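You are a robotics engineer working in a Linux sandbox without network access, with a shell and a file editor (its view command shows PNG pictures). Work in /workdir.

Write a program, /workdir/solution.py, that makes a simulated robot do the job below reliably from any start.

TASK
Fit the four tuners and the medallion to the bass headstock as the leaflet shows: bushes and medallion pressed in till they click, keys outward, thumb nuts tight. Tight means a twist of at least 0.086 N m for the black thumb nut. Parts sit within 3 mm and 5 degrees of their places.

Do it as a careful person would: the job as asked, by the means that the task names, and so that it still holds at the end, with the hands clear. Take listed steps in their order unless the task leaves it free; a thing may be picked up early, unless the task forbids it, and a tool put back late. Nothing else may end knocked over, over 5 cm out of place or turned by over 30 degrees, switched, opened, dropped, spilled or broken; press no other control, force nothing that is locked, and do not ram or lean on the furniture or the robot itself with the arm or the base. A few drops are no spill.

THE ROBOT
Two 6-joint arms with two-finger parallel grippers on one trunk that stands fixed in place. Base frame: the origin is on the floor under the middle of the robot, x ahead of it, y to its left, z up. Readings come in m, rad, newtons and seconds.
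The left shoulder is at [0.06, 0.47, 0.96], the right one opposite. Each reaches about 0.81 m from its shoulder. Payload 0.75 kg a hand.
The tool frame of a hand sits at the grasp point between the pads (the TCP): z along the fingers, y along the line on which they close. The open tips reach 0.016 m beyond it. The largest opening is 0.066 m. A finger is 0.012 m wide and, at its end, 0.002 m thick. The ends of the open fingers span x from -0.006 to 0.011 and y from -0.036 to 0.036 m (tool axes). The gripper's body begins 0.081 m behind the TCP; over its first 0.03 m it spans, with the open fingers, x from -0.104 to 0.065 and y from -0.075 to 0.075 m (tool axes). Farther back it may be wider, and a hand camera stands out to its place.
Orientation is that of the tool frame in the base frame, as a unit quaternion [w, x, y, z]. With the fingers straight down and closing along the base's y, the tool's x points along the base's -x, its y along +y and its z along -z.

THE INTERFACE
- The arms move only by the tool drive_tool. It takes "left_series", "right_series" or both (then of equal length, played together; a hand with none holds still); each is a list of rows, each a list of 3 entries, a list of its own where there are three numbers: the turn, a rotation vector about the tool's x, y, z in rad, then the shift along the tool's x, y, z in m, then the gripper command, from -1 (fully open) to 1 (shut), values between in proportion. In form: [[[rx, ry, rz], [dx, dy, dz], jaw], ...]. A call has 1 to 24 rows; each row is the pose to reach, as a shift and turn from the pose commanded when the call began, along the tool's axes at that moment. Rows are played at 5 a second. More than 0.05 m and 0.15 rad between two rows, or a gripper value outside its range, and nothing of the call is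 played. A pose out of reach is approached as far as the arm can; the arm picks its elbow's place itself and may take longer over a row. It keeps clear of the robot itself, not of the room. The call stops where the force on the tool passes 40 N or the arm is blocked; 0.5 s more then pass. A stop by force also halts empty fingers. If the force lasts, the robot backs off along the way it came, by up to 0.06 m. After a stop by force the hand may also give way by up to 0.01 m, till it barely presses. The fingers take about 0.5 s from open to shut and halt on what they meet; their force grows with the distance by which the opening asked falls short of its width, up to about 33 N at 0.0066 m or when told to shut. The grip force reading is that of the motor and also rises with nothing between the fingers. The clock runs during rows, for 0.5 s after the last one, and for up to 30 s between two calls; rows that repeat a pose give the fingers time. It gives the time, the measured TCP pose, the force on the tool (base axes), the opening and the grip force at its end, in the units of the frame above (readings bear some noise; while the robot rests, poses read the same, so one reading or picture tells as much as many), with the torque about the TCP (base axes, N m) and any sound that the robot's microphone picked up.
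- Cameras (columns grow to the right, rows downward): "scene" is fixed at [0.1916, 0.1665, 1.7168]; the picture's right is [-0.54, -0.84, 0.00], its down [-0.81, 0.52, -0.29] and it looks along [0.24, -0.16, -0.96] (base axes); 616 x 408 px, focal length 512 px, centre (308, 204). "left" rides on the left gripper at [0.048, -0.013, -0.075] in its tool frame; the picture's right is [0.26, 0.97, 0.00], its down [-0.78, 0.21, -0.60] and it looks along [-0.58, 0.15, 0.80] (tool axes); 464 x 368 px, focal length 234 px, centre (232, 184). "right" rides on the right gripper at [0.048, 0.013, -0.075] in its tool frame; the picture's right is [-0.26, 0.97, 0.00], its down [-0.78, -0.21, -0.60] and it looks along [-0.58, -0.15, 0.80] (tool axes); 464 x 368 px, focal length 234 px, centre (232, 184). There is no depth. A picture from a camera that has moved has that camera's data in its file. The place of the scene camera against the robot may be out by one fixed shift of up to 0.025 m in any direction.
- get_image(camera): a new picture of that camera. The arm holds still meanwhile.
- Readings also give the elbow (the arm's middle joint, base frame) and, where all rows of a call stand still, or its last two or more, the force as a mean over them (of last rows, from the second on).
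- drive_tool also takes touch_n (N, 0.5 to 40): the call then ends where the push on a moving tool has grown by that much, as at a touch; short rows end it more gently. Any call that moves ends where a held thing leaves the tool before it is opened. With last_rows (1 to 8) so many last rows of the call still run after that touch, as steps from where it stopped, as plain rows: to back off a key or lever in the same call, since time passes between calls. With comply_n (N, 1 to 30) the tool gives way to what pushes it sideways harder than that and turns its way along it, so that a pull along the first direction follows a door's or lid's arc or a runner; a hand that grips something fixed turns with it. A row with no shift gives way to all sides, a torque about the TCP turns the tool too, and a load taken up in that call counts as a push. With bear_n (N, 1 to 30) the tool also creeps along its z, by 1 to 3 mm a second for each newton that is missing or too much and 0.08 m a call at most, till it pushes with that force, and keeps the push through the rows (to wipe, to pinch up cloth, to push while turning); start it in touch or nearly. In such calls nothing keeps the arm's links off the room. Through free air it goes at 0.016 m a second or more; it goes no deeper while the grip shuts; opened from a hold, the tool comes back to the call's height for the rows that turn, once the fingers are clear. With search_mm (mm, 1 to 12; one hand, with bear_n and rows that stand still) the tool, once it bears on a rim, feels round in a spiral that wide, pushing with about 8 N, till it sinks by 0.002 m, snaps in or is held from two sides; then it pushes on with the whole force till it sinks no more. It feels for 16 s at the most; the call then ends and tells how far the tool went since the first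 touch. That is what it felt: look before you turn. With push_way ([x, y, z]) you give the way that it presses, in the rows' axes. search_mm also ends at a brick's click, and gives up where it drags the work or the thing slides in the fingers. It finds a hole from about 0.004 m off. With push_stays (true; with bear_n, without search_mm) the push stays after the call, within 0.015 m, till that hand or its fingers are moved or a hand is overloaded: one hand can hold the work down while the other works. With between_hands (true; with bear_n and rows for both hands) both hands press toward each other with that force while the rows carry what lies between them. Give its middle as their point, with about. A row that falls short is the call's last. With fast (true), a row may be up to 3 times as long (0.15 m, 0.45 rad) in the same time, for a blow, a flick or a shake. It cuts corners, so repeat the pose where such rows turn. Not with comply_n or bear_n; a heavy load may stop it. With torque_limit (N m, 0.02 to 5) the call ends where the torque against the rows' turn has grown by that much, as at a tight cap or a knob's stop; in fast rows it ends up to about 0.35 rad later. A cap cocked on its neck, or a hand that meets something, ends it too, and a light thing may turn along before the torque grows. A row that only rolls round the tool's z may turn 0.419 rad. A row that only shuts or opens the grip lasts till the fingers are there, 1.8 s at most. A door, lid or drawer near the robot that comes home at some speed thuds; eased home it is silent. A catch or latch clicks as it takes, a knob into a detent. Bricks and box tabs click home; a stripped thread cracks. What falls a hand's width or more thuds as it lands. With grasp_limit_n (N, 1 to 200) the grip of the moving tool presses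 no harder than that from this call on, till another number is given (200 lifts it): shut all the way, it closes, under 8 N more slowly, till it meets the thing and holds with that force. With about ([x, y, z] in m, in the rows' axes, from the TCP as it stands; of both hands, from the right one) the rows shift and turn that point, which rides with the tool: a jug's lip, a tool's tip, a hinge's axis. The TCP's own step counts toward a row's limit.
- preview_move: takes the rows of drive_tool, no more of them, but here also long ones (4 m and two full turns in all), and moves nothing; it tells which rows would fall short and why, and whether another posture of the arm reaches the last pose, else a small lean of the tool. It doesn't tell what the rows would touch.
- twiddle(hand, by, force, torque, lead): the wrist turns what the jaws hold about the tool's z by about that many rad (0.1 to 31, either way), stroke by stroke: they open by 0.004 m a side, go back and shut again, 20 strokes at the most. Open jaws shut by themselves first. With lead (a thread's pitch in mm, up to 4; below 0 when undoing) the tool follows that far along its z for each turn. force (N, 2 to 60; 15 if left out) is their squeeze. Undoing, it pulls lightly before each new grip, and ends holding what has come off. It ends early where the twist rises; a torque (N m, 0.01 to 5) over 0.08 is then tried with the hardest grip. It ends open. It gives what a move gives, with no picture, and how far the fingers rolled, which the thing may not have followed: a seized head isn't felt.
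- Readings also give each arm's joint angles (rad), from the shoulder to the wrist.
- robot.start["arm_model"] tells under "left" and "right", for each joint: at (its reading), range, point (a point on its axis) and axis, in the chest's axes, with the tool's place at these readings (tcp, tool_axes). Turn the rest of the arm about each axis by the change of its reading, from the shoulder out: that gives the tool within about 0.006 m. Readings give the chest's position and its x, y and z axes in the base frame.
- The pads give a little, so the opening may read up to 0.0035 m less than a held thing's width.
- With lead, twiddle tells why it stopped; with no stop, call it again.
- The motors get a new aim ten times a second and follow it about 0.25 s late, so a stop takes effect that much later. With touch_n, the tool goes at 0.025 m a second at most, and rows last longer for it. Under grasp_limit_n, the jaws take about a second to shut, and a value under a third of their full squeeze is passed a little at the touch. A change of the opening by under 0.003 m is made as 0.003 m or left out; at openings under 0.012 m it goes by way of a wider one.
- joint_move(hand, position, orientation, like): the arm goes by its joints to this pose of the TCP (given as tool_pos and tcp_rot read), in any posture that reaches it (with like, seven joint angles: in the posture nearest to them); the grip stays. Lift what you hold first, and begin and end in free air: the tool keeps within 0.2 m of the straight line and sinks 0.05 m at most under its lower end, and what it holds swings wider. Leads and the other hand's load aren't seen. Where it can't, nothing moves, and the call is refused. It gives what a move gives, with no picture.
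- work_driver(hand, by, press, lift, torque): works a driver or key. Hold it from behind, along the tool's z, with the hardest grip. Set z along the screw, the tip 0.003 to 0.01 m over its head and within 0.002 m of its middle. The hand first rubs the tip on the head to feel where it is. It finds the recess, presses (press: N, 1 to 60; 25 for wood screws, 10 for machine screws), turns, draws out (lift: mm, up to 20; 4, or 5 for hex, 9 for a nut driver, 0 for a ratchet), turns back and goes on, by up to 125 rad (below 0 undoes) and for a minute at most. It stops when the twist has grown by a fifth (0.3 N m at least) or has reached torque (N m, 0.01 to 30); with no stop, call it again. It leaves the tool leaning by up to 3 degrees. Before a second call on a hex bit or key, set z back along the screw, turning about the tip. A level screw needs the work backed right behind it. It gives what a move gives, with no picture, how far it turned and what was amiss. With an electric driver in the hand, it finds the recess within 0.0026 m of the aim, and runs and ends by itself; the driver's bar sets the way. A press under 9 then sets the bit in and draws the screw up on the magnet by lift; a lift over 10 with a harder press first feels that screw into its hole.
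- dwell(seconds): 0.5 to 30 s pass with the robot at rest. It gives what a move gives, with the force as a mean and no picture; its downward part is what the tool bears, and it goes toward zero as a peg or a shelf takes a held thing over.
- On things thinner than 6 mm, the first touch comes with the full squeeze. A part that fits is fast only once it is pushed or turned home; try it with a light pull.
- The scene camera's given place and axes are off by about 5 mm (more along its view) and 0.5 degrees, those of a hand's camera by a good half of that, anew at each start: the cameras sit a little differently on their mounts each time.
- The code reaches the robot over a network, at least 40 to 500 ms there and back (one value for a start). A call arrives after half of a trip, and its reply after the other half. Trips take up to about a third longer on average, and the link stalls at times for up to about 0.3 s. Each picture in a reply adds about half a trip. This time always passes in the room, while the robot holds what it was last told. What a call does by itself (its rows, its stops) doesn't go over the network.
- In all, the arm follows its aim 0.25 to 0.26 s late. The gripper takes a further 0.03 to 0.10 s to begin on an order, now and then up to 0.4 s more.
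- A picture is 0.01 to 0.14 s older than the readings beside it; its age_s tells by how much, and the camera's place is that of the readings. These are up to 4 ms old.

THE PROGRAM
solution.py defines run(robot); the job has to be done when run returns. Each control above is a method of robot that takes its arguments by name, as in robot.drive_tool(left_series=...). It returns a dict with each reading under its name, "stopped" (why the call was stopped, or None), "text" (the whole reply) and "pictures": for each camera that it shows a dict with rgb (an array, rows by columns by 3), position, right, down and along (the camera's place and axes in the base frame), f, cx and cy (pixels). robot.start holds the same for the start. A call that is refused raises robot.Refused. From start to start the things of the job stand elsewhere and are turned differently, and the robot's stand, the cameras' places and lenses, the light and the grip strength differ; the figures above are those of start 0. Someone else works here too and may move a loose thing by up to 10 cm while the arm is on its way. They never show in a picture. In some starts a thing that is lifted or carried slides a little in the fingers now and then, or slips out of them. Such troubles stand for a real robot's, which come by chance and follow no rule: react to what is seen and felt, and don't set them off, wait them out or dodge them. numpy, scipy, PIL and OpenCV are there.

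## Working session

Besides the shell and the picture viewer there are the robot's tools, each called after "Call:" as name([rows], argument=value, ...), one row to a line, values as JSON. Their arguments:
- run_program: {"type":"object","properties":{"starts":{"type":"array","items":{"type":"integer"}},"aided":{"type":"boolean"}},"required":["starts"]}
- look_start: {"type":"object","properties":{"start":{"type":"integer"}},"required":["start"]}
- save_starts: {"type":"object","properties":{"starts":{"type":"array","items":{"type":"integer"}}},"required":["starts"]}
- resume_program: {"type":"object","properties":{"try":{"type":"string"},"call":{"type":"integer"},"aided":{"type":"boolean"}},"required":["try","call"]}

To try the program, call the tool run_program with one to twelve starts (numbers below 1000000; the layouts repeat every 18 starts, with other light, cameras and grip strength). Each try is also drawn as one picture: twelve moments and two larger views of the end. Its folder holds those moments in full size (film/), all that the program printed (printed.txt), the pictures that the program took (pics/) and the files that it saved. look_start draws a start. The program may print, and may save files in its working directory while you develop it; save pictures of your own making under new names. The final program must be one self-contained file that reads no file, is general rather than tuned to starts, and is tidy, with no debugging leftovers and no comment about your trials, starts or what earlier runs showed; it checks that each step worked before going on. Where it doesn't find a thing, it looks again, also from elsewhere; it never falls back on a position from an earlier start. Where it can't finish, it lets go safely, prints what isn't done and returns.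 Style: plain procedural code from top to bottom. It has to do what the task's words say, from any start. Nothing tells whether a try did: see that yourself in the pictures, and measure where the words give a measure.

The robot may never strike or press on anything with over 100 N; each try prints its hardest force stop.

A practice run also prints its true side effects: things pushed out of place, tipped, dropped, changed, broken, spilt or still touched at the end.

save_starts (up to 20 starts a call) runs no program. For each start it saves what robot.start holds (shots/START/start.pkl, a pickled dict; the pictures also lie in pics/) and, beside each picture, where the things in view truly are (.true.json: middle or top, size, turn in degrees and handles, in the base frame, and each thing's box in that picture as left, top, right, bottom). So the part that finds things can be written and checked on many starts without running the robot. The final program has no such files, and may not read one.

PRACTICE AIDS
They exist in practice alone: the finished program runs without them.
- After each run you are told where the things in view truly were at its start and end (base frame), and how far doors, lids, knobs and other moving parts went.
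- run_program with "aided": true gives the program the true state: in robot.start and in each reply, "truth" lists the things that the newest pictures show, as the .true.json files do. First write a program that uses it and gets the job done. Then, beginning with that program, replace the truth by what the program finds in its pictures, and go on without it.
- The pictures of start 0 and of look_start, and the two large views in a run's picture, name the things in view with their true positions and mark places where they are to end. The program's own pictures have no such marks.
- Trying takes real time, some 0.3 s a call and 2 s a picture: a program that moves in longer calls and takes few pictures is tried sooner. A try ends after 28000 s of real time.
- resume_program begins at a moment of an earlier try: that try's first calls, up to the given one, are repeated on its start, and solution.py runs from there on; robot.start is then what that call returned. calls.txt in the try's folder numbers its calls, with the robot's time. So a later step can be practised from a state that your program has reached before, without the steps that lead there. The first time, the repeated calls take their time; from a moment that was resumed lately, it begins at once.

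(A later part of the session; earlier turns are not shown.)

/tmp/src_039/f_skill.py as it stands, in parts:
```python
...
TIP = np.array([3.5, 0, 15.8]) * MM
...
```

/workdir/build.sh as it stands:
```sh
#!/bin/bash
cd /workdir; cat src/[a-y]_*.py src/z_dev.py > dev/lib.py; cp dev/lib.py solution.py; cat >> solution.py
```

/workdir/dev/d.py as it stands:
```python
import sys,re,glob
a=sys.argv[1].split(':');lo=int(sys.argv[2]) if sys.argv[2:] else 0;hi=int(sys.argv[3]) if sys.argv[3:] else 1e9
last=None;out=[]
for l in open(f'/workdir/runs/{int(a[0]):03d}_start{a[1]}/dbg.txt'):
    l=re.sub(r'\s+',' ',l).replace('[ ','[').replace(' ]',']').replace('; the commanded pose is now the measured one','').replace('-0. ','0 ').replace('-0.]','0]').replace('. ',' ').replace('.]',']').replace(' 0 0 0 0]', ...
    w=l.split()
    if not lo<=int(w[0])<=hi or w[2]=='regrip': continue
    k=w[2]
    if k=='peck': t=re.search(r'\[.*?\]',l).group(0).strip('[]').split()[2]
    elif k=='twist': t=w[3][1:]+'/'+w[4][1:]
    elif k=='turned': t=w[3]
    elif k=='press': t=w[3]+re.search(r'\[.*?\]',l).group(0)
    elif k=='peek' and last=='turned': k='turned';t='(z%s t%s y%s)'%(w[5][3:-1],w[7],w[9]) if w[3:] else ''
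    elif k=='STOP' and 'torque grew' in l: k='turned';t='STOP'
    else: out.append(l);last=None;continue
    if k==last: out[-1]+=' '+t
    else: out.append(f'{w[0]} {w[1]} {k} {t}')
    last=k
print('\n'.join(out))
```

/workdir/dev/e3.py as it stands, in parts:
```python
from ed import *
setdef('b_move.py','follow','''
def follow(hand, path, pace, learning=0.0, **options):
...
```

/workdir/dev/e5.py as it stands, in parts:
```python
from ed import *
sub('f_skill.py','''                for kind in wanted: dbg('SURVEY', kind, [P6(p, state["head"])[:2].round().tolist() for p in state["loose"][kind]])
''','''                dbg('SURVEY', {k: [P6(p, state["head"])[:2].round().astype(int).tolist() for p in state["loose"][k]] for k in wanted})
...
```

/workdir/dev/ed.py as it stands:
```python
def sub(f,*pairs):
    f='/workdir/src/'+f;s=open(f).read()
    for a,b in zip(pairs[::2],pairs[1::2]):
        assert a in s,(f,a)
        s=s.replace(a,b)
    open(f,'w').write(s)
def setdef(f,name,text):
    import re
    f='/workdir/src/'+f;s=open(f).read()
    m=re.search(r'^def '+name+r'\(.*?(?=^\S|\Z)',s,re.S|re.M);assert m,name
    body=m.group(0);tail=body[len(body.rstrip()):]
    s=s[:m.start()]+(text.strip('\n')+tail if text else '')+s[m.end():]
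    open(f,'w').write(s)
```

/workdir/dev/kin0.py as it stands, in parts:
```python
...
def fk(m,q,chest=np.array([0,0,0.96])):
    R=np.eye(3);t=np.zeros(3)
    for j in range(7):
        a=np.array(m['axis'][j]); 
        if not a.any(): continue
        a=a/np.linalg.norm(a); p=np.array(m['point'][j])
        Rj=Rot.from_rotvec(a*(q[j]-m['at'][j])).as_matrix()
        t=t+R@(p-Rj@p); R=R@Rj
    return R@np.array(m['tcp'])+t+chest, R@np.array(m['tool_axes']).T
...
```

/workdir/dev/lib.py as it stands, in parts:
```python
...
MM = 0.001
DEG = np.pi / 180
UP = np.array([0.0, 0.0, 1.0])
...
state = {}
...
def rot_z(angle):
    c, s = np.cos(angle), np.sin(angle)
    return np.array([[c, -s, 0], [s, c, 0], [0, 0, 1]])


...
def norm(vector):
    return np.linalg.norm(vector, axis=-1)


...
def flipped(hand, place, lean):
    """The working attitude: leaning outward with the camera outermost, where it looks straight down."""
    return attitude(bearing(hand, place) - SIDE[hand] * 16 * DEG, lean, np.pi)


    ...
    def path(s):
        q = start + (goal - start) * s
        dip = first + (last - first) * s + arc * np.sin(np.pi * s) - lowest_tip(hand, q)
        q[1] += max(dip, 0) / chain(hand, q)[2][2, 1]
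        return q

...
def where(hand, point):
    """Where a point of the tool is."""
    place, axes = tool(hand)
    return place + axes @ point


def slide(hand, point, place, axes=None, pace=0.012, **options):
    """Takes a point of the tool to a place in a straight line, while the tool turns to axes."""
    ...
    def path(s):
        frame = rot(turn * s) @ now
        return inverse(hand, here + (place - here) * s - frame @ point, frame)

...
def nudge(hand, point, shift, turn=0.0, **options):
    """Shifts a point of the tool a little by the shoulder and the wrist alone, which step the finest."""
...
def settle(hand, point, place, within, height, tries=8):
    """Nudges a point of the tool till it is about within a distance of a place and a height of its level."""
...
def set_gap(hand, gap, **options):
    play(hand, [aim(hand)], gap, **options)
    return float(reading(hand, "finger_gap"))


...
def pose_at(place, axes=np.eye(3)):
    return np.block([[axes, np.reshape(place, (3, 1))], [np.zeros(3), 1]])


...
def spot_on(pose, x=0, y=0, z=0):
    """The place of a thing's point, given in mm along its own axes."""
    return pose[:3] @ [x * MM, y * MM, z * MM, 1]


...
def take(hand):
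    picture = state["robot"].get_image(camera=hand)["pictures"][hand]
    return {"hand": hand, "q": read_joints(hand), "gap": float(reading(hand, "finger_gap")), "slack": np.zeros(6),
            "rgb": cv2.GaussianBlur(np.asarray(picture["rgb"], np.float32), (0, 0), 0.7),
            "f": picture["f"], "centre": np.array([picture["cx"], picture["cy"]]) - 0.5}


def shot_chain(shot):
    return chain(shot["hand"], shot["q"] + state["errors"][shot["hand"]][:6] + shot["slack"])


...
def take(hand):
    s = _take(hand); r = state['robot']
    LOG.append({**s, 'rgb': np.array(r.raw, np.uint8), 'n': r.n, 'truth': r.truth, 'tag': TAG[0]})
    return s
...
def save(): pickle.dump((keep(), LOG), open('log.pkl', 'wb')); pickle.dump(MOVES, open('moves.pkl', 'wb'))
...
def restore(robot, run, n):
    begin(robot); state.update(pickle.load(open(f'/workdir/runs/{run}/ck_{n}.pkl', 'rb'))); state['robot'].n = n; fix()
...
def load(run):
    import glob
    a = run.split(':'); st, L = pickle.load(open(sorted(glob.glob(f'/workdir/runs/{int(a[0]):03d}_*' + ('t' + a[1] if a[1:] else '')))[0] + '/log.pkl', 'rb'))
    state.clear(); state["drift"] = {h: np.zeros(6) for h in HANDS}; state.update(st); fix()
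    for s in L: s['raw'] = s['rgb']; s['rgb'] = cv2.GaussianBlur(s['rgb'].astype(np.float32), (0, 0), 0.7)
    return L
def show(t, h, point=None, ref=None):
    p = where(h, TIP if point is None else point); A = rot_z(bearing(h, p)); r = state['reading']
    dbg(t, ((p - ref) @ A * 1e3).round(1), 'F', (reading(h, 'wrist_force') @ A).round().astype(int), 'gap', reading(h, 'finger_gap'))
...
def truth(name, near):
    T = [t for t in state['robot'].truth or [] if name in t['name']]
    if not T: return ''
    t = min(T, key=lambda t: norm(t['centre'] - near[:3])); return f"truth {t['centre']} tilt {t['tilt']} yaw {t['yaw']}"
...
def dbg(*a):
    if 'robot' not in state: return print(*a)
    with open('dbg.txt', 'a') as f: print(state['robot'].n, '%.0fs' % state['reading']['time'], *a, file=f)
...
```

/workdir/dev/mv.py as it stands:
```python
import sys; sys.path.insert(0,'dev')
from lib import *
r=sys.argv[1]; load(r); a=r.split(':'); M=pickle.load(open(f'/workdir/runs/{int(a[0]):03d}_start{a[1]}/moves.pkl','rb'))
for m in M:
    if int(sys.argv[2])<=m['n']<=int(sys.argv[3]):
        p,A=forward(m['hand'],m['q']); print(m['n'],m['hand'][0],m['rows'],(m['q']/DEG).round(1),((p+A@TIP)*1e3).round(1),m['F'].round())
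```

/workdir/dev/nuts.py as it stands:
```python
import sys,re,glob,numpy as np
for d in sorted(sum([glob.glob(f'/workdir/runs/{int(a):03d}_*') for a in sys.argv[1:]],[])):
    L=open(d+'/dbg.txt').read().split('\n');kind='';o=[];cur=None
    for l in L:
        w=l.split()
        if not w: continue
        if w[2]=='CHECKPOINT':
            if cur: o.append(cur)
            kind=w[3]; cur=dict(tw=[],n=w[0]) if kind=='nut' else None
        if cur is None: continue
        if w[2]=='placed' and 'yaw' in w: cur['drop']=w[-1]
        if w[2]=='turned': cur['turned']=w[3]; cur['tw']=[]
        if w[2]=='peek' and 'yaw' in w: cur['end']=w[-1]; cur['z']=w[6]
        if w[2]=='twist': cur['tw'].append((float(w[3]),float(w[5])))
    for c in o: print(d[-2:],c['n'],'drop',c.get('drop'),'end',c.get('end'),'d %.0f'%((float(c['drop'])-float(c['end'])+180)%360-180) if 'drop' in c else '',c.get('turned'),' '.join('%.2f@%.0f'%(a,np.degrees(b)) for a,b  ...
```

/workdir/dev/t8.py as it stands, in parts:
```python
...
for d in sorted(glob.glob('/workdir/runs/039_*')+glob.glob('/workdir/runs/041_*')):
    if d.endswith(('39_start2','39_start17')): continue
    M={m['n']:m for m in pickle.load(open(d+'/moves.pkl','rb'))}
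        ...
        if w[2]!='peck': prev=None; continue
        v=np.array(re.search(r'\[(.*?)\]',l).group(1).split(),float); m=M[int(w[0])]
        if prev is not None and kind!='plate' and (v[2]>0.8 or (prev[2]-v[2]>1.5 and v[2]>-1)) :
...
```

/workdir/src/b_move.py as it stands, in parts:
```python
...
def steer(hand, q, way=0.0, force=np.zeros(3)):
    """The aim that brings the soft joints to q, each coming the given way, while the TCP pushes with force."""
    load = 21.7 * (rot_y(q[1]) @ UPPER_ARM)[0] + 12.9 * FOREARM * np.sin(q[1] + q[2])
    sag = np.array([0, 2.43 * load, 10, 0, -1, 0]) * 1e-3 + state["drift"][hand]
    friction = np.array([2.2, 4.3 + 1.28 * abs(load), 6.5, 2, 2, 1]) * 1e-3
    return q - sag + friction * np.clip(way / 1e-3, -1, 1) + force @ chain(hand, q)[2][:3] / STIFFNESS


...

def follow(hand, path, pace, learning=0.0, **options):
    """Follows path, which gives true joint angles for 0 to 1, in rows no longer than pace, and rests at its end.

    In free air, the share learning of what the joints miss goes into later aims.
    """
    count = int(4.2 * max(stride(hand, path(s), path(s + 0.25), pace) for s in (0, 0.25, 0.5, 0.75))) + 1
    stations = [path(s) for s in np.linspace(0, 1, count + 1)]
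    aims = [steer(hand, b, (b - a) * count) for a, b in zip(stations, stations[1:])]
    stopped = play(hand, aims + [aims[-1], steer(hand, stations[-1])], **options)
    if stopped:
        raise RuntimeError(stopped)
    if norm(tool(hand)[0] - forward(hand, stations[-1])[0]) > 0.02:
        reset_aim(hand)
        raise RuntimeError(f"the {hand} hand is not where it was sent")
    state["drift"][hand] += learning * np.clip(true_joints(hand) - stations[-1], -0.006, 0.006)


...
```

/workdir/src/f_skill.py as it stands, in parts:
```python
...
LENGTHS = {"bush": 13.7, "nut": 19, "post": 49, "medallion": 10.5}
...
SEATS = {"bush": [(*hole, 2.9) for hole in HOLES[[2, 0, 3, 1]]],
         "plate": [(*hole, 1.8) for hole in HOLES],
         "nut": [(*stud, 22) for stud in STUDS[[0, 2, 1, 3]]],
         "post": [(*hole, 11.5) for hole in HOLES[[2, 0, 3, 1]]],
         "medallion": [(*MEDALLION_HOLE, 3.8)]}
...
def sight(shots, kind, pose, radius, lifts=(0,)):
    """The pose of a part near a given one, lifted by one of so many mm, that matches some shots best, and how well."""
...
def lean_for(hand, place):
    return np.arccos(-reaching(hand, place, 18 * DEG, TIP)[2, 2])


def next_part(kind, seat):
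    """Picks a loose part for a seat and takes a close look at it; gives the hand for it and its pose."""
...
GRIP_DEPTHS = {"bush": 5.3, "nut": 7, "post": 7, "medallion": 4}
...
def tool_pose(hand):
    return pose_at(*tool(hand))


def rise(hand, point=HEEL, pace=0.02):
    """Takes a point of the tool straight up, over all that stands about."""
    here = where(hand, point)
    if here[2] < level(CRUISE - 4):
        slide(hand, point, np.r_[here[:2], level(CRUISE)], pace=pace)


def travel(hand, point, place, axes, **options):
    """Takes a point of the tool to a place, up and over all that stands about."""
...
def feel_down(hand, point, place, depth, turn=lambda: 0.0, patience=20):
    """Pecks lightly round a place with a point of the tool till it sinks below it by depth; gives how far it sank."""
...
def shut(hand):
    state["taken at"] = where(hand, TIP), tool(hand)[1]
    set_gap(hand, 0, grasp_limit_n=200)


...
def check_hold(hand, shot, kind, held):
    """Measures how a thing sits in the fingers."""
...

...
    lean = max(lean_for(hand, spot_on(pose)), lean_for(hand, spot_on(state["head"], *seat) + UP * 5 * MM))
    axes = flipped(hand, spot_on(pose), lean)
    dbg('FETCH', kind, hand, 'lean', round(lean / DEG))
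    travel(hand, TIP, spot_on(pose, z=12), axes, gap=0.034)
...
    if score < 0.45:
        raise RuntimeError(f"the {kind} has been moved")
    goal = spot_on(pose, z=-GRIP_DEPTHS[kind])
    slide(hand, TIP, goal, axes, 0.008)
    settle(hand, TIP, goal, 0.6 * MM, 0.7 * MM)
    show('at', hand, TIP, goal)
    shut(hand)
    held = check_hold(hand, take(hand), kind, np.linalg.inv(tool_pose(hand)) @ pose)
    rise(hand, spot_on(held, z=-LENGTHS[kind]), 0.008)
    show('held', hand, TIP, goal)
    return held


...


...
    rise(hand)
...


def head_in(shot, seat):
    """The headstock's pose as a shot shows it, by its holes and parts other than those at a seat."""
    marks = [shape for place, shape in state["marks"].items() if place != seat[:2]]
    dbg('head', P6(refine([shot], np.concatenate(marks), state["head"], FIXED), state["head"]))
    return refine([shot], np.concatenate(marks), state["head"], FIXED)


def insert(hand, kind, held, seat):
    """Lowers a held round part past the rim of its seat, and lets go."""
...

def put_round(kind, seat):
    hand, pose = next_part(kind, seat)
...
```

```bash
cd /workdir && cat > dev/e6.py <<'E'
from ed import *
setdef('f_skill.py','fetch','''
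def grasp_round(hand, kind, pose, seat):
    """Takes a round part by its sides and draws it straight up; gives its pose in the tool frame."""
    lean = max(lean_for(hand, spot_on(pose)), lean_for(hand, spot_on(state["head"], *seat) + UP * 5 * MM))
    axes = flipped(hand, spot_on(pose), lean)
    dbg('FETCH', kind, hand, 'lean', round(lean / DEG))
    travel(hand, TIP, spot_on(pose, z=12), axes, gap=0.034)
    pose, score = sight([take(hand)], kind, pose, 0.007)
    if score < 0.45:
        raise RuntimeError(f"the {kind} has been moved")
    goal = spot_on(pose, z=-GRIP_DEPTHS[kind])
    slide(hand, TIP, goal, axes, 0.008)
    settle(hand, TIP, goal, 0.6 * MM, 0.7 * MM)
    show('at', hand, TIP, goal)
    shut(hand)
    held = check_hold(hand, take(hand), kind, np.linalg.inv(tool_pose(hand)) @ pose)
    rise(hand, spot_on(held, z=-LENGTHS[kind]), 0.008)
    show('held', hand, TIP, goal)
    return held


def hover(hand, kind, held, place):
    """Brings a held round part upright, with its foot just over a place."""
    travel(hand, spot_on(held, z=-LENGTHS[kind]), place + UP * 4 * MM, flipped(hand, place, np.arccos(-held[2, 2])))


def take_anew(hand, kind, held, seat):
    """Stands a part that may have swung between the pads on the headstock's face and takes it again."""
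    middle = spot_on(state["head"])
    hover(hand, kind, held, middle)
    feel_down(hand, spot_on(held, z=-LENGTHS[kind]), middle, 0, patience=2)
    set_gap(hand, 0.028)
    rise(hand)
    return grasp_round(hand, kind, pose_at(middle + UP * LENGTHS[kind] * MM), seat)
''')
setdef('f_skill.py','put_round','''
def put_round(kind, seat):
    hand, pose = next_part(kind, seat)
    insert(hand, kind, grasp_round(hand, kind, pose, seat), seat)
''')
E
cd dev; python e6.py; cd ..; cat > dev/x.py <<'E'
def feel_b(hand, point, place, depth, patience=12, every=3):
    offset, lowest, misses = np.zeros(3), -np.inf, 0
    miss = place - where(hand, point)
    while miss[2] < depth and misses < patience:
        step = -2.5 * MM
        if miss[2] > lowest + 0.7 * MM or miss[2] < -2*MM and lowest < -2*MM:
            lowest = miss[2]
        else:
            misses += 1
            if misses % every == 1 + (every > 3):
                step = 2 * MM
                offset = rot_z(2.4 * (misses // every))[:, 0] * 0.35 * MM * np.sqrt(misses // every)
        nudge(hand, point, np.r_[(miss + offset)[:2], step])
        miss = place - where(hand, point)
        show('peck', hand, point, place)
    return miss[2]
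def run(robot):
    restore(robot,'041_start17',248); seat=SEATS['bush'][3]; k='bush'
    try:
        hand,pose=next_part(k,seat); held=grasp_round(hand,k,pose,seat); R={}
        for i in range(9):
            for v in range(3):
                place=spot_on(state['head'],*seat[:2],0); hover(hand,k,held,place); shot=take(hand); held=check_hold(hand,shot,k,held)
                t0=truth(k,place).split()[-3]
                place=spot_on(head_in(shot,seat),*seat[:2],0); n0=state['robot'].n; foot=spot_on(held,z=-13.7)
                d=feel_down(hand,foot,place,5.2*MM,patience=12) if v==0 else feel_b(hand,foot,place,5.2*MM,12,2+v)
                n=state['robot'].n-n0; h2=check_hold(hand,take(hand),k,held); off=norm((where(hand,spot_on(h2))-place)[:2]); t=truth(k,place).split()
                R.setdefault(v,[]).append('%.1f/%d o%.1f t%s>%s z%s'%(d*1e3,n,off*1e3,t0,t[-3],t[3][3:5]))
                rise(hand); held=h2
                if int(t[-3])>2: held=take_anew(hand,k,held,seat)
    finally:
        save()
        for v,r in R.items(): print(v,' | '.join(r))
E
./build.sh < dev/x.py
```

```text
(no output)
```

Call:
resume_program(try="041_start17", call=248, aided=true)

```text
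start 17: the program ran to its end; ended at 1573 s after 784 calls; force stops 0; side effects: bt bush3 is still touched; picture: runs/043_start17/film.png
truly, at the start (base frame, m): tuner plate middle [0.469, 0.22, 0.746], turned -76.0 degrees; geared string post middle [0.441, -0.069, 0.769], turned -90.0 degrees; tuner plate middle [0.468, 0.348, 0.746], turned -73.0 degrees; geared string post middle [0.441, -0.123, 0.769], turned -90.0 degrees; tuner plate middle [0.581, 0.215, 0.746], turned -95.0 degrees; geared string post middle [0.441, -0.177, 0.769], turned -90.0 degrees; tuner plate middle [0.704, 0.24, 0.746], turned -69.0 degrees; geared string post middle [0.441, -0.231, 0.769], turned -90.0 degrees; brass bush middle [0.365, 0.165, 0.757], turned -96.0 degrees; black thumb nut middle [0.361, -0.07, 0.766], turned -90.0 degrees; brass bush middle [0.361, 0.13, 0.757], turned -90.0 degrees; black thumb nut middle [0.361, -0.12, 0.766], turned -90.0 degrees; brass bush middle [0.361, 0.08, 0.757], turned -90.0 degrees; black thumb nut middle [0.361, -0.17, 0.766], turned -90.0 degrees; brass bush middle [0.361, 0.03, 0.757], turned -90.0 degrees; black thumb nut middle [0.361, -0.22, 0.766], turned -90.0 degrees
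truly, at the end (base frame, m): tuner plate middle [0.469, 0.22, 0.746], turned -76.0 degrees; geared string post middle [0.441, -0.069, 0.769], turned -90.0 degrees; tuner plate middle [0.468, 0.348, 0.746], turned -73.0 degrees; geared string post middle [0.441, -0.123, 0.769], turned -90.0 degrees; tuner plate middle [0.581, 0.215, 0.746], turned -95.0 degrees; geared string post middle [0.441, -0.177, 0.769], turned -90.0 degrees; tuner plate middle [0.704, 0.24, 0.746], turned -69.0 degrees; geared string post middle [0.441, -0.231, 0.769], turned -90.0 degrees; brass bush middle [0.512, 0.108, 0.78], turned -92.0 degrees; black thumb nut middle [0.361, -0.07, 0.766], turned -90.0 degrees; black thumb nut middle [0.361, -0.12, 0.766], turned -90.0 degrees; brass bush middle [0.512, 0.038, 0.78], turned -82.0 degrees; black thumb nut middle [0.361, -0.17, 0.766], turned -90.0 degrees; brass bush middle [0.555, 0.017, 0.818], turned -59.0 degrees; black thumb nut middle [0.361, -0.22, 0.766], turned -90.0 degrees; round blue medallion middle [0.361, -0.02, 0.757], turned -90.0 degrees
0 2.2/16 o0.1 t3>2 z89 | 4.5/19 o1.0 t0>4 z87 | 4.4/21 o0.6 t1>2 z86 | 5.3/7 o1.2 t1>9 z85 | 2.6/17 o1.0 t2>4 z89 | 4.8/14 o0.5 t0>2 z86 | 2.8/18 o0.7 t0>6 z88 | 2.3/19 o0.1 t1>1 z86 | 2.7/18 o1.2 t0>4 z88
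1 2.3/19 o0.7 t3>1 z89 | 3.8/17 o0.2 t0>1 z87 | 5.3/13 o1.1 t1>3 z86 | 2.9/19 o0.7 t0>6 z88 | 5.2/11 o0.7 t0>2 z86 | 3.6/17 o0.4 t1>2 z87 | 2.8/17 o1.2 t0>1 z86 | -1.7/17 o0.9 t4>4 z91 | 4.3/21 o0.3 t1>2 z87
2 3.5/15 o0.7 t2>1 z88 | 3.4/18 o0.5 t2>2 z87 | 4.5/19 o1.1 t0>3 z86 | 2.1/16 o0.6 t0>2 z89 | 4.7/18 o1.2 t4>3 z86 | 4.3/19 o1.3 t2>4 z87 | -0.6/21 o1.3 t1>2 z89 | -0.5/17 o1.1 t0>2 z92 | 3.5/20 o0.6 t1>2 z88
```

```bash
cd /workdir; python dev/d.py 43:17 | grep -E "peck" | awk 'NF>12' | cut -d' ' -f4- | head -20; python dev/d.py 43:17 | grep -E "FETCH|sight1|MISHAP|STOP" | cut -c1-60 | head -12
```

```text
3.2 -0.2 -2.4 -1.8 -2.4 -2.3 -2.3 -2.1 -1.7 -2.1 -0.5 -0.6 -1.5 -0.5 -2.4 -2.2
3.8 3.8 4.1 1.3 -1.4 0.6 1.1 -2.8 -3.1 -3.4 -2.9 -1.5 -2.6 -1.9 -1.6 -2 0.3 -0.4 -2.3
-0.8 -2.9 -2.6 -2.6 -2.5 -3 -2.9 -3 -3 -1.9 -2.7 -2.7 -3.1 -3.4 -3.5
5.5 4.2 3.3 -1.2 -2.1 -2.4 -3.1 -3.3 -2.7 -3.5 -3.5 -3.9 -4 -4 -3.7 -3.9 -4.3 -4.4 -4.5
-1.2 -2.4 -3.4 -3.5 -2.9 -4 -4.1 -4.2 -2.6 -3.2 -3.8 -3.6 -4 -4.2 -3.5 -3.7 -3.8
4.2 1.8 -0.2 -1.4 -0.4 -1.4 -1.5 -1.6 -1.6 -1.5 -2.6 -1.9 -2.9 -3.2 -3.2 -3 -3.1 -3.4
7.8 4.2 3.7 4.1 2 1.4 0.5 -1 -1.4 -1.6 -1.6 -3.4 -3.4 -4.2 -4.5 -4.6 -4.6 -4.7 -4.4 -4.4 -4.4
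4 3.3 3.1 2.4 0.9 0.1 -1.1 -1.2 -0.9 -3.5 -4.9 -5.2 -5.3
4.4 3.3 -0.8 -1.2 -0.2 1.3 -2.6 -2.4 -2.6 -3.8 -4.4 -3.9 -4.5 -4.6 -4.6 -4.6 -2.5 -4.3 -4.5
4 2.8 0.7 -1.4 -1.1 0 -2.9 -2.6 -3 -1.4 -1.4 -3 -2.7 -3.4 -3.7 -3.8 -2.9 -2 -2.9
0.8 -1.4 -1.9 -2 -3.1 -3.2 -3.4 -3 -3.4 -2.6 -1.7 -2.4 -2.9 -1.1 -1.8 -2.1
0.4 -1.1 -1.9 -2.5 -2.9 -3 -2.9 -2.9 -2.8 -2.9 -2.6 -2.8 -2.5 -2.8 -2.1 -2.7 -2.6
0.1 -3.3 -4.1 -4.5 -3.9 -4.9 -4.9 -4.3 -3.4 -5.1 -5.2
2 0.5 -1.8 -1.9 -2.5 -2.1 -2.5 -2.8 -3 -4.3 -4.8 -4.3 -4.4 -4.6 -4.4 -3.8 -4.7 -4.7
3.9 1 -2.6 -4.1 -4.5 -4.5 -4.6 -4.6 -4.7 -4.7 -4.7 -4.7 -4.7 -4.8
1.3 -0.5 -3 -3 -3.2 -2.6 -3.4 -2.9 -3.1 -3.6 -3.7 -3.4 -3.5 -3.7 -3.1 -3.4 -3.6
3.6 2.3 0.4 1 -1.9 -2.8 -4.2 -4.1 -3.7 -4.1 -4.5 -4.4 -3.6 -3.4 -4.4 -4.2 -4.5 -3.8 -4.3
2.1 0.6 -0.6 -2.4 -3.2 -3.1 -2.7 -3.2 -3.2 -3.1 -3.5 -3.5 -3.4 -3.6 -3.5 -1.6 -2.9 -2.8
2.5 0.5 -1.8 -3.1 -3.2 -1.8 -2.5 -2.9 -2.5 -2.7 -3.2 -0.5 -1.2 -2.4 -1.3 -1.7 -2.8
5.3 4.4 3.8 3.4 2.8 1.5 0.8 -0.9 -2.7 -3.2 -2.5 -2.4 -2.7 -2.5 -0.3 -1 -1 -1.4 1.3 0.4 0.6
255 435s FETCH bush left lean 30
259 440s sight1 [-0.2 0.4] 0.93
357 586s FETCH bush left lean 30
359 588s sight1 [-0.4 0.2] 0.83
458 732s FETCH bush left lean 30
460 734s sight1 [0.4 -0.9] 0.84
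503 799s FETCH bush left lean 30
505 800s sight1 [0.8 -0.4] 0.79
536 847s FETCH bush left lean 30
538 848s sight1 [0.3 -0.8] 0.85
576 906s FETCH bush left lean 30
578 907s sight1 [-0.3 -0.4] 0.86
```

```bash
cd /workdir && cat > dev/e7.py <<'E'
from ed import *
sub('b_move.py','def follow(hand, path, pace, learning=0.0, **options):','def follow(hand, path, pace, learning=0.0, push=0.0, **options):',
'''    In free air, the share learning of what the joints miss goes into later aims.
''','''    In free air, the share learning of what the joints miss goes into later aims. In touch, it bears down with push.
''',
'aims = [steer(hand, b, (b - a) * count) for a, b in zip(stations, stations[1:])]','aims = [steer(hand, b, (b - a) * count, -UP * push) for a, b in zip(stations, stations[1:])]',
'steer(hand, stations[-1])], **options)','steer(hand, stations[-1], 0, -UP * push)], **options)')
E
cd dev; python e7.py; cd ..; cat > dev/x.py <<'E'
def feel_c(hand, point, place, depth, patience, most):
    offset, lowest, misses = np.zeros(3), -np.inf, 0
    miss = place - where(hand, point)
    while miss[2] < depth and misses < patience:
        step, push = -2.5 * MM, 0
        if miss[2] > lowest + 0.7 * MM or miss[2] < -2*MM:
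            lowest = miss[2]
        else:
            misses += 1
            offset = rot_z(2.4 * misses)[:, 0] * 0.35 * MM * np.sqrt(max(misses - 3, 0))
            step, push = -0.7 * MM, min(0.8 + 0.7 * misses, most)
        nudge(hand, point, np.r_[(miss + offset)[:2], step], push=push)
        miss = place - where(hand, point)
        show('peck', hand, point, place)
    return miss[2]
def run(robot):
    restore(robot,'041_start17',248); seat=SEATS['bush'][3]; k='bush'
    try:
        hand,pose=next_part(k,seat); held=grasp_round(hand,k,pose,seat); R={}
        for i in range(6):
            for v in range(3):
                place=spot_on(state['head'],*seat[:2],0); hover(hand,k,held,place); shot=take(hand); held=check_hold(hand,shot,k,held)
                t0=truth(k,place).split()[-3]
                place=spot_on(head_in(shot,seat),*seat[:2],0); n0=state['robot'].n; foot=spot_on(held,z=-13.7)
                d=feel_down(hand,foot,place,2.2*MM,patience=8) if v==0 else feel_c(hand,foot,place,4.0*MM,8,[0,2.5,5][v])
                n=state['robot'].n-n0
                if v: nudge(hand,foot,np.zeros(3))
                h2=check_hold(hand,take(hand),k,held); off=norm((where(hand,spot_on(h2))-place)[:2]); t=truth(k,place).split()
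                set_gap(hand,0.025); take(hand); t2=truth(k,place).split()
                R.setdefault(v,[]).append('%.1f/%d o%.1f t%s>%s z%s => t%s z%s'%(d*1e3,n,off*1e3,t0,t[-3],t[3][3:5],t2[-3],t2[3][3:5]))
                P=np.array([1,0,15.8])*MM; slide(hand,P,place+UP*5*MM); settle(hand,P,place+UP*2.3*MM,0.5*MM,0.4*MM); shut(hand)
                held=check_hold(hand,take(hand),k,np.linalg.inv(tool_pose(hand))@pose_at(place+UP*(float(t2[3][:-1])-0.784+0.0072)))
                rise(hand,pace=0.008); held=take_anew(hand,k,held,seat)
    finally:
        save()
        for v,r in R.items(): print(v,' | '.join(r))
E
./build.sh < dev/x.py
```

```text
(no output)
```

Call:
resume_program(try="041_start17", call=248, aided=true)

```text
start 17: the program crashed; ended at 537 s after 78 calls; force stops 0; side effects: none; picture: runs/044_start17/film.png
truly, at the start (base frame, m): tuner plate middle [0.469, 0.22, 0.746], turned -76.0 degrees; geared string post middle [0.441, -0.069, 0.769], turned -90.0 degrees; tuner plate middle [0.468, 0.348, 0.746], turned -73.0 degrees; geared string post middle [0.441, -0.123, 0.769], turned -90.0 degrees; tuner plate middle [0.581, 0.215, 0.746], turned -95.0 degrees; geared string post middle [0.441, -0.177, 0.769], turned -90.0 degrees; tuner plate middle [0.704, 0.24, 0.746], turned -69.0 degrees; geared string post middle [0.441, -0.231, 0.769], turned -90.0 degrees; brass bush middle [0.365, 0.165, 0.757], turned -96.0 degrees; black thumb nut middle [0.361, -0.07, 0.766], turned -90.0 degrees; brass bush middle [0.361, 0.13, 0.757], turned -90.0 degrees; black thumb nut middle [0.361, -0.12, 0.766], turned -90.0 degrees; brass bush middle [0.361, 0.08, 0.757], turned -90.0 degrees; black thumb nut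 middle [0.361, -0.17, 0.766], turned -90.0 degrees; brass bush middle [0.361, 0.03, 0.757], turned -90.0 degrees; black thumb nut middle [0.361, -0.22, 0.766], turned -90.0 degrees
truly, at the end (base frame, m): tuner plate middle [0.469, 0.22, 0.746], turned -76.0 degrees; geared string post middle [0.441, -0.069, 0.769], turned -90.0 degrees; tuner plate middle [0.468, 0.348, 0.746], turned -73.0 degrees; geared string post middle [0.441, -0.123, 0.769], turned -90.0 degrees; tuner plate middle [0.581, 0.215, 0.746], turned -95.0 degrees; geared string post middle [0.441, -0.177, 0.769], turned -90.0 degrees; tuner plate middle [0.704, 0.24, 0.746], turned -69.0 degrees; geared string post middle [0.441, -0.231, 0.769], turned -90.0 degrees; brass bush middle [0.512, 0.108, 0.78], turned -92.0 degrees; black thumb nut middle [0.361, -0.07, 0.766], turned -90.0 degrees; black thumb nut middle [0.361, -0.12, 0.766], turned -90.0 degrees; black thumb nut middle [0.361, -0.17, 0.766], turned -90.0 degrees; brass bush middle [0.554, 0.018, 0.78], turned -80.0 degrees; black thumb nut middle [0.361, -0.22, 0.766], turned -90.0 degrees; round blue medallion middle [0.361, -0.02, 0.757], turned -90.0 degrees; tuner leaflet middle [0.722, -0.061, 0.873], turned -89.0 degrees
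0 2.2/5 o0.7 t2>2 z9] => t19 z86
1 4.0/13 o0.7 t0>5 z87 => t0 z81
Traceback (most recent call last):
  File "solution.py", line 1556, in run
    held=check_hold(hand,take(hand),k,np.linalg.inv(tool_pose(hand))@pose_at(place+UP*(float(t2[3][:-1])-0.784+0.0072)))
  File "solution.py", line 992, in check_hold
    raise RuntimeError(f"the {kind} is not in the fingers")
RuntimeError: the bush is not in the fingers
```

```bash
cd /workdir && python - <<'E'
s=open('dev/x.py').read()
a=s.index("                d=feel_down"); b=s.index("    finally")
s=s[:a]+'''                d=feel_c(hand,foot,place,4.3*MM,9,[2,4,7][v])
                n=state['robot'].n-n0
                nudge(hand,foot,np.zeros(3))
                h2=check_hold(hand,take(hand),k,held); off=norm((where(hand,spot_on(h2))-place)[:2]); t=truth(k,place).split()
                R.setdefault(v,[]).append('%.1f/%d o%.1f t%s>%s z%s'%(d*1e3,n,off*1e3,t0,t[-3],t[3][3:5]))
                rise(hand,pace=0.008); held=take_anew(hand,k,h2,seat)
'''+s[b:]
s=s.replace("k='bush'\n","k='bush'; GRIP_DEPTHS[k]=5\n").replace('range(6)','range(7)').replace('min(0.8 + 0.7 * misses, most)','min(0.8 + most / 5 * misses, most)')
open('dev/x.py','w').write(s)
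E
./build.sh < dev/x.py
```

```text
(no output)
```

Call:
resume_program(try="041_start17", call=248, aided=true)

```text
start 17: the program ran to its end; ended at 1542 s after 750 calls; force stops 0; side effects: bt bush3 is still touched; picture: runs/045_start17/film.png
truly, at the start (base frame, m): tuner plate middle [0.469, 0.22, 0.746], turned -76.0 degrees; geared string post middle [0.441, -0.069, 0.769], turned -90.0 degrees; tuner plate middle [0.468, 0.348, 0.746], turned -73.0 degrees; geared string post middle [0.441, -0.123, 0.769], turned -90.0 degrees; tuner plate middle [0.581, 0.215, 0.746], turned -95.0 degrees; geared string post middle [0.441, -0.177, 0.769], turned -90.0 degrees; tuner plate middle [0.704, 0.24, 0.746], turned -69.0 degrees; geared string post middle [0.441, -0.231, 0.769], turned -90.0 degrees; brass bush middle [0.365, 0.165, 0.757], turned -96.0 degrees; black thumb nut middle [0.361, -0.07, 0.766], turned -90.0 degrees; brass bush middle [0.361, 0.13, 0.757], turned -90.0 degrees; black thumb nut middle [0.361, -0.12, 0.766], turned -90.0 degrees; brass bush middle [0.361, 0.08, 0.757], turned -90.0 degrees; black thumb nut middle [0.361, -0.17, 0.766], turned -90.0 degrees; brass bush middle [0.361, 0.03, 0.757], turned -90.0 degrees; black thumb nut middle [0.361, -0.22, 0.766], turned -90.0 degrees
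truly, at the end (base frame, m): tuner plate middle [0.469, 0.22, 0.746], turned -76.0 degrees; geared string post middle [0.441, -0.069, 0.769], turned -90.0 degrees; geared string post middle [0.441, -0.123, 0.769], turned -90.0 degrees; tuner plate middle [0.581, 0.215, 0.746], turned -95.0 degrees; geared string post middle [0.441, -0.177, 0.769], turned -90.0 degrees; tuner plate middle [0.704, 0.24, 0.746], turned -69.0 degrees; geared string post middle [0.441, -0.231, 0.769], turned -90.0 degrees; brass bush middle [0.512, 0.108, 0.78], turned -92.0 degrees; black thumb nut middle [0.361, -0.07, 0.766], turned -90.0 degrees; brass bush middle [0.554, 0.088, 0.78], turned -77.0 degrees; black thumb nut middle [0.361, -0.12, 0.766], turned -90.0 degrees; brass bush middle [0.512, 0.038, 0.78], turned -82.0 degrees; black thumb nut middle [0.361, -0.17, 0.766], turned -90.0 degrees; brass bush middle [0.535, 0.063, 0.824], turned -91.0 degrees; black thumb nut middle [0.361, -0.22, 0.766], turned -90.0 degrees; round blue medallion middle [0.361, -0.02, 0.757], turned -90.0 degrees
0 4.6/9 o0.3 t0>1 z87 | 4.0/16 o0.1 t0>3 z88 | 3.8/13 o0.6 t0>1 z87 | 3.9/13 o0.4 t0>1 z88 | 4.3/13 o0.4 t1>3 z87 | 3.8/16 o0.4 t0>1 z87 | 4.7/9 o0.3 t1>2 z87
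1 4.4/17 o0.7 t0>2 z87 | 4.7/11 o0.3 t0>4 z87 | 4.7/5 o0.8 t0>1 z86 | 3.4/16 o0.2 t1>1 z87 | 5.2/12 o0.4 t1>1 z86 | 4.4/9 o0.1 t0>2 z86 | 4.6/9 o0.2 t0>1 z86
2 4.3/8 o0.5 t0>1 z88 | 4.4/5 o0.1 t0>2 z86 | 4.7/13 o0.4 t0>3 z87 | 4.7/8 o0.9 t1>3 z87 | 4.4/4 o0.8 t1>1 z87 | 4.4/8 o0.1 t0>1 z87 | 4.5/7 o0.2 t1>1 z86
```

```bash
cd /workdir && cat > dev/t10.py <<'E'
import sys,glob,re; sys.path.insert(0,'dev')
from lib import *
R={}
num=lambda l: np.array(re.search(r'\[(.*?)\]',l).group(1).split(),float)
for d in sorted(sum([glob.glob(f'/workdir/runs/{int(a):03d}_*') for a in sys.argv[1:]],[])):
    if d.endswith(('39_start2','39_start17')): continue
    S={s['n']:s for s in load(d.split('/')[-1].replace('_start',':'))}; st=None; o=[]
    for l in open(d+'/dbg.txt'):
        w=l.split()
        if w[2]=='sight3': z3=num(l)[2]
        if w[2]=='FETCH' and w[3]!='plate': k=w[3]; st=dict(z3=z3,h=0,hand=w[4])
        if not st: continue
        if w[2]=='at': st['at']=num(l)[2]
        if w[2]=='hold':
            st['h']+=1
            if st['h']==2:
                s=S[int(w[0])]; p,A,_=shot_chain(s); tip=(p+A@TIP)[2]-state['head'][2,3]+0.784
                top=float(l.split('truth')[1].split()[2][:-1])+{'bush':6.85,'nut':10,'post':23.5,'medallion':4.8}[k]*MM
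                cmd=(6 if '039' in d else 5.3) if k=='bush' else GRIP_DEPTHS[k]
                e=(top-tip)*1e3-(cmd-st['at']); R.setdefault(k+st['hand'][0],[]).append((e,st['z3'])); st=None
for k,v in R.items():
    v=np.array(v); print(k,len(v),*['w%.2f: %.1f+-%.1f'%(w,np.mean(v[:,0]+(1-w)*v[:,1]),np.std(v[:,0]+(1-w)*v[:,1])) for w in (0,0.25,0.5,0.75,1)])
E
python dev/t10.py 39 41
```

```text
Traceback (most recent call last):
  File "/workdir/dev/t10.py", line 18, in <module>
    top=float(l.split('truth')[1].split()[2][:-1])+{'bush':6.85,'nut':10,'post':23.5,'medallion':4.8}[k]*MM
              ~~~~~~~~~~~~~~~~^^^
IndexError: list index out of range
```

```bash
cd /workdir; sed -i "s/if st\['h'\]==2:/if st['h']==2 and 'truth' in l:/" dev/t10.py && python dev/t10.py 39 41
```

```text
bushl 45 w0.00: -0.8+-0.9 w0.25: -0.4+-0.8 w0.50: 0.0+-0.7 w0.75: 0.4+-0.7 w1.00: 0.8+-0.8
nutl 28 w0.00: 0.1+-1.1 w0.25: 0.1+-0.9 w0.50: 0.2+-0.8 w0.75: 0.2+-0.8 w1.00: 0.2+-1.0
nutr 12 w0.00: 0.0+-1.1 w0.25: 0.1+-0.9 w0.50: 0.1+-0.7 w0.75: 0.2+-0.7 w1.00: 0.3+-0.8
postl 20 w0.00: 0.3+-0.9 w0.25: 0.4+-0.8 w0.50: 0.5+-0.7 w0.75: 0.6+-0.6 w1.00: 0.6+-0.6
postr 20 w0.00: -0.0+-1.2 w0.25: 0.3+-1.0 w0.50: 0.6+-0.9 w0.75: 0.8+-0.9 w1.00: 1.1+-0.9
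medallionr 1 w0.00: -0.1+-0.0 w0.25: -0.4+-0.0 w0.50: -0.7+-0.0 w0.75: -1.0+-0.0 w1.00: -1.3+-0.0
```

```bash
cd /workdir && python dev/d.py 41:1 860 1110 | cut -c1-330; python dev/d.py 41:1 630 660 | cut -c1-200; python dev/nuts.py 41; python dev/mv.py 41:1 946 960; grep -E "^(94[6-9]|95[0-9]) " runs/041_start1/dbg.txt | cut -c1-260
```

```text
868 1280s turned 1.1 (z01 t0 y-127.0) 4.1 (z01 t0 y53.0) 9.6 (z t0 y88.0) 15.1 (z99 t0 y127.0) 20.6 (z99 t0 y160.0)
918 1384s STOP stopped in row 10 (left hand): the held thing left the tool
918 1384s turned 21.7 (z99 t0 y173.0)
926 1393s twist .02/0.04 .08/0.08 0.01/0.04 0.06/.01 .10/0.05 .07/0.01 .07/0.05 0.01/.01 .01/0.02 .05/0.02 .08/0.03 .05/0.04 .08/0.01 .02/0.02 .10/0.03 .10/0.04 0.00/0.05 .08/0.08 .08/0.04 .01/0.04 .07/0.03 .05/0.04 0.03/0.10 .05/0.07 0.03/0.06 .07/0.07 0.03/0.09 .01/0.06
956 1425s STOP stopped in row 2 (left hand): the force on the tool passed its limit at 60 N (the readings are from after the stop)
969 1451s turned 27.3 (z98 t0 y160.0)
983 1474s STOP stopped in row 24 (left hand): the held thing left the tool
983 1474s turned 30.1 (z97 t0 y-11.0)
997 1491s twist .06/.02 .03/0.04 0.05/0.00 0.09/0.03 .02/0.04 0.03/.04 0.05/0.00 .01/0.00 .02/.03 0.01/0.02 .01/0.04 0.03/0.03 .05/0.04 0.01/0.03 .06/0.06 .02/0.03 .03/0.03 0.05/0.02 0.01/0.03 0.04/0.07 .04/0.10 .02/0.06 .03/0.11 .03/0.06
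1023 1519s STOP stopped in row 2 (left hand): the held thing left the tool
1032 1543s turned 35.6 (z96 t0 y-53.0) 37.0 (z96 t0 y-56.0)
1054 1573s twist .13/0.14 .10/0.09 .11/0.15 .19/0.20 .11/0.16 .13/0.16 .19/0.23 .12/0.17 .11/0.24 .16/0.17 .18/0.23 .15/0.23 .23/0.24
1068 1587s peek [0.554, 0.041, 0.796] tilt 0 yaw -69.0
1069 1588s CHECKPOINT nut
1078 1601s sight3 [0.5 0 0.3 0 0 0] 0.82
1078 1601s FETCH nut right lean 29
1081 1604s sight1 [0.5 0] 0.83
1089 1615s at [0.1 0.2 0] F [0 0 -2] gap 0.034
1091 1616s hold [0.5 0.5] 0.94 tilt 0.0 gap 0.0163 [0.361, -0.219, 0.767] tilt 0 yaw -90.0
1092 1619s held [-0.4 1.1 60.7] F [-1 0 -2] gap 0.0163
1095 1623s hold [0.1 0.1 0 0 0 0.3] 0.54 tilt 1.0 gap 0.0163 [0.51, 0.014, 0.811] tilt 1 yaw -82.0
1095 1623s head [0.4 -0.5 0 0 0 -0.1]
1096 1625s peck 1.1 -0.8 -3.8 -6.4
1100 1628s peek [0.512, 0.015, 0.801] tilt 0 yaw -82.0
1109 1637s head [0.3 -0.3 -0.1 0 0 0]
1109 1637s sight3 [0 -0.6 4.7 0 0 0] 0.67
1109 1637s placed 0.67 [0.512, 0.015, 0.801] tilt 0 yaw -81.0
630 927s twist .19/0.18
632 928s peek [0.554, 0.111, 0.796] tilt 0 yaw -65.0
633 929s CHECKPOINT nut
640 938s sight3 [1.9 -1.4 -0.6 0 0 0] 0.58
640 938s GONE nut [0.37 -0.11 0.78]
645 946s SURVEY {'nut': [[-172, -182], [-173, -282], [-172, -232]]}
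653 956s sight3 [1.9 -2.2 1.6 0 0 0] 0.65
653 956s FETCH nut left lean 26
656 960s sight1 [0.3 -0.2] 0.8
659 964s at [-0.3 -0.4 -0.3] F [7 1 -1] gap 0.034
t1 486 drop -64.0 end -65.0 d 1 36.9 0.13@8 0.14@10 0.16@11 0.15@12 0.24@13 0.21@14 0.19@14
t1 633 drop -60.0 end -75.0 d 15 37.0 0.15@13 0.20@14 0.18@15 0.15@16 0.17@16 0.17@17 0.20@18
t1 799 drop -63.0 end -69.0 d 6 37.0 0.19@8 0.12@9 0.11@9 0.16@11 0.18@12 0.15@13 0.23@13
t1 1069 drop -81.0 end -111.0 d 30 37.0 0.14@11 0.15@12 0.14@13 0.16@15 0.17@16 0.18@17 0.19@18
946 l 2 [-37.6  62.3  35.4  -9.   65.5  30.8] [557.4  50.1 801.4] [-10.   8.   0.]
947 l 2 [-37.4  62.9  34.2  -9.7  66.5  33.1] [557.4  50.1 801.4] [-11.   8.  -2.]
948 l 2 [-37.1  63.2  33.7 -10.6  67.   35.9] [557.4  50.1 801.4] [-11.   8.  -1.]
949 l 2 [-37.   64.5  30.9 -10.9  69.1  37.8] [557.6  50.  801.4] [-14.  10.   1.]
950 l 2 [-36.7  65.2  29.7 -11.7  70.   40.5] [557.6  50.  801.4] [-12.   8.  -0.]
951 l 2 [-36.6  66.3  27.3 -12.   71.7  42.3] [558.   50.1 801.6] [-12.   8.   0.]
952 l 2 [-36.4  66.6  26.8 -12.7  72.1  44.8] [558.   50.1 801.7] [-3.  2. -2.]
953 l 2 [-36.2  67.2  25.7 -13.1  72.9  46.6] [558.   50.  801.8] [-9.  6. -2.]
956 l 2 [-36.   67.8  22.2 -12.7  75.6  47.9] [561.4  52.  813.4] [-6.  4. -2.]
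957 l 1 [-35.9  68.   22.5 -12.8  75.4  47.9] [561.3  52.7 810.1] [11. -9. -1.]
958 l 1 [ -35.9   68.1   21.8  -12.9   75.7 -157.3] [563.9  45.7 814.5] [11. -7. -2.]
959 l 4 [ -40.2   57.7   45.2   -0.1   58.3 -157.3] [555.5  48.9 799.9] [10. -9. -1.]
960 l 3 [ -40.2   57.    46.     0.5   57.4 -157.4] [557.7  49.7 804.1] [ 2. -1. -0.]
946 1414s twist 0.07 -0.03 0.707
947 1416s twist 0.05 -0.04 0.739
948 1417s twist -0.03 -0.10 0.774
949 1418s twist 0.05 -0.07 0.815
950 1419s twist -0.03 -0.06 0.850
951 1420s twist 0.07 -0.07 0.893
952 1421s twist -0.03 -0.09 0.925
953 1422s twist 0.01 -0.06 0.964
956 1425s STOP stopped in row 2 (left hand): the force on the tool passed its limit at 60 N (the readings are from after the stop); the commanded pose is now the measured one
```

```bash
cd /workdir && cat > dev/t11.py <<'E'
import sys,re,glob,numpy as np
np.set_printoptions(precision=2,suppress=True)
R={}
for d in sorted(sum([glob.glob(f'/workdir/runs/{int(a):03d}_*') for a in sys.argv[1:]],[])):
    L=[l.split() for l in open(d+'/dbg.txt')]
    for a,b in zip(L,L[1:]):
        if a[2]=='CHECKPOINT': k=a[3]
        if a[2]=='sight3' and b[2] in('FETCH','GONE'): R.setdefault((k,b[2]),[]).append(float(a[-1]))
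        if a[2]=='sight1': R.setdefault((k,'near'),[]).append(float(a[-1]))
for k in sorted(R): v=np.sort(R[k]); print(k,len(v),v[:8] if k[1]!='GONE' else v[-12:],np.median(v))
E
python dev/t11.py 37 39 41
```

```text
('bush', 'FETCH') 53 [0.75 0.76 0.79 0.79 0.81 0.84 0.87 0.88] 0.93
('bush', 'GONE') 27 [0.7  0.71 0.71 0.71 0.71 0.71 0.71 0.71 0.71 0.71 0.72 0.72] 0.7
('bush', 'near') 53 [0.7  0.73 0.74 0.76 0.77 0.78 0.78 0.78] 0.86
('medallion', 'FETCH') 10 [0.9  0.91 0.91 0.93 0.93 0.94 0.94 0.95] 0.935
('medallion', 'near') 10 [0.97 0.97 0.97 0.97 0.97 0.97 0.98 0.98] 0.97
('nut', 'FETCH') 40 [0.64 0.65 0.65 0.65 0.66 0.67 0.68 0.68] 0.73
('nut', 'GONE') 1 [0.58] 0.58
('nut', 'near') 40 [0.7  0.72 0.75 0.76 0.77 0.77 0.79 0.79] 0.84
('plate', 'FETCH') 46 [0.66 0.81 0.83 0.84 0.86 0.87 0.88 0.88] 0.935
('plate', 'GONE') 3 [0.06 0.09 0.1 ] 0.09
('plate', 'near') 62 [0.04 0.67 0.72 0.72 0.73 0.75 0.75 0.77] 0.865
('post', 'FETCH') 42 [0.7  0.71 0.73 0.73 0.75 0.75 0.77 0.79] 0.82
('post', 'near') 42 [0.7  0.73 0.73 0.75 0.75 0.76 0.78 0.78] 0.82
```

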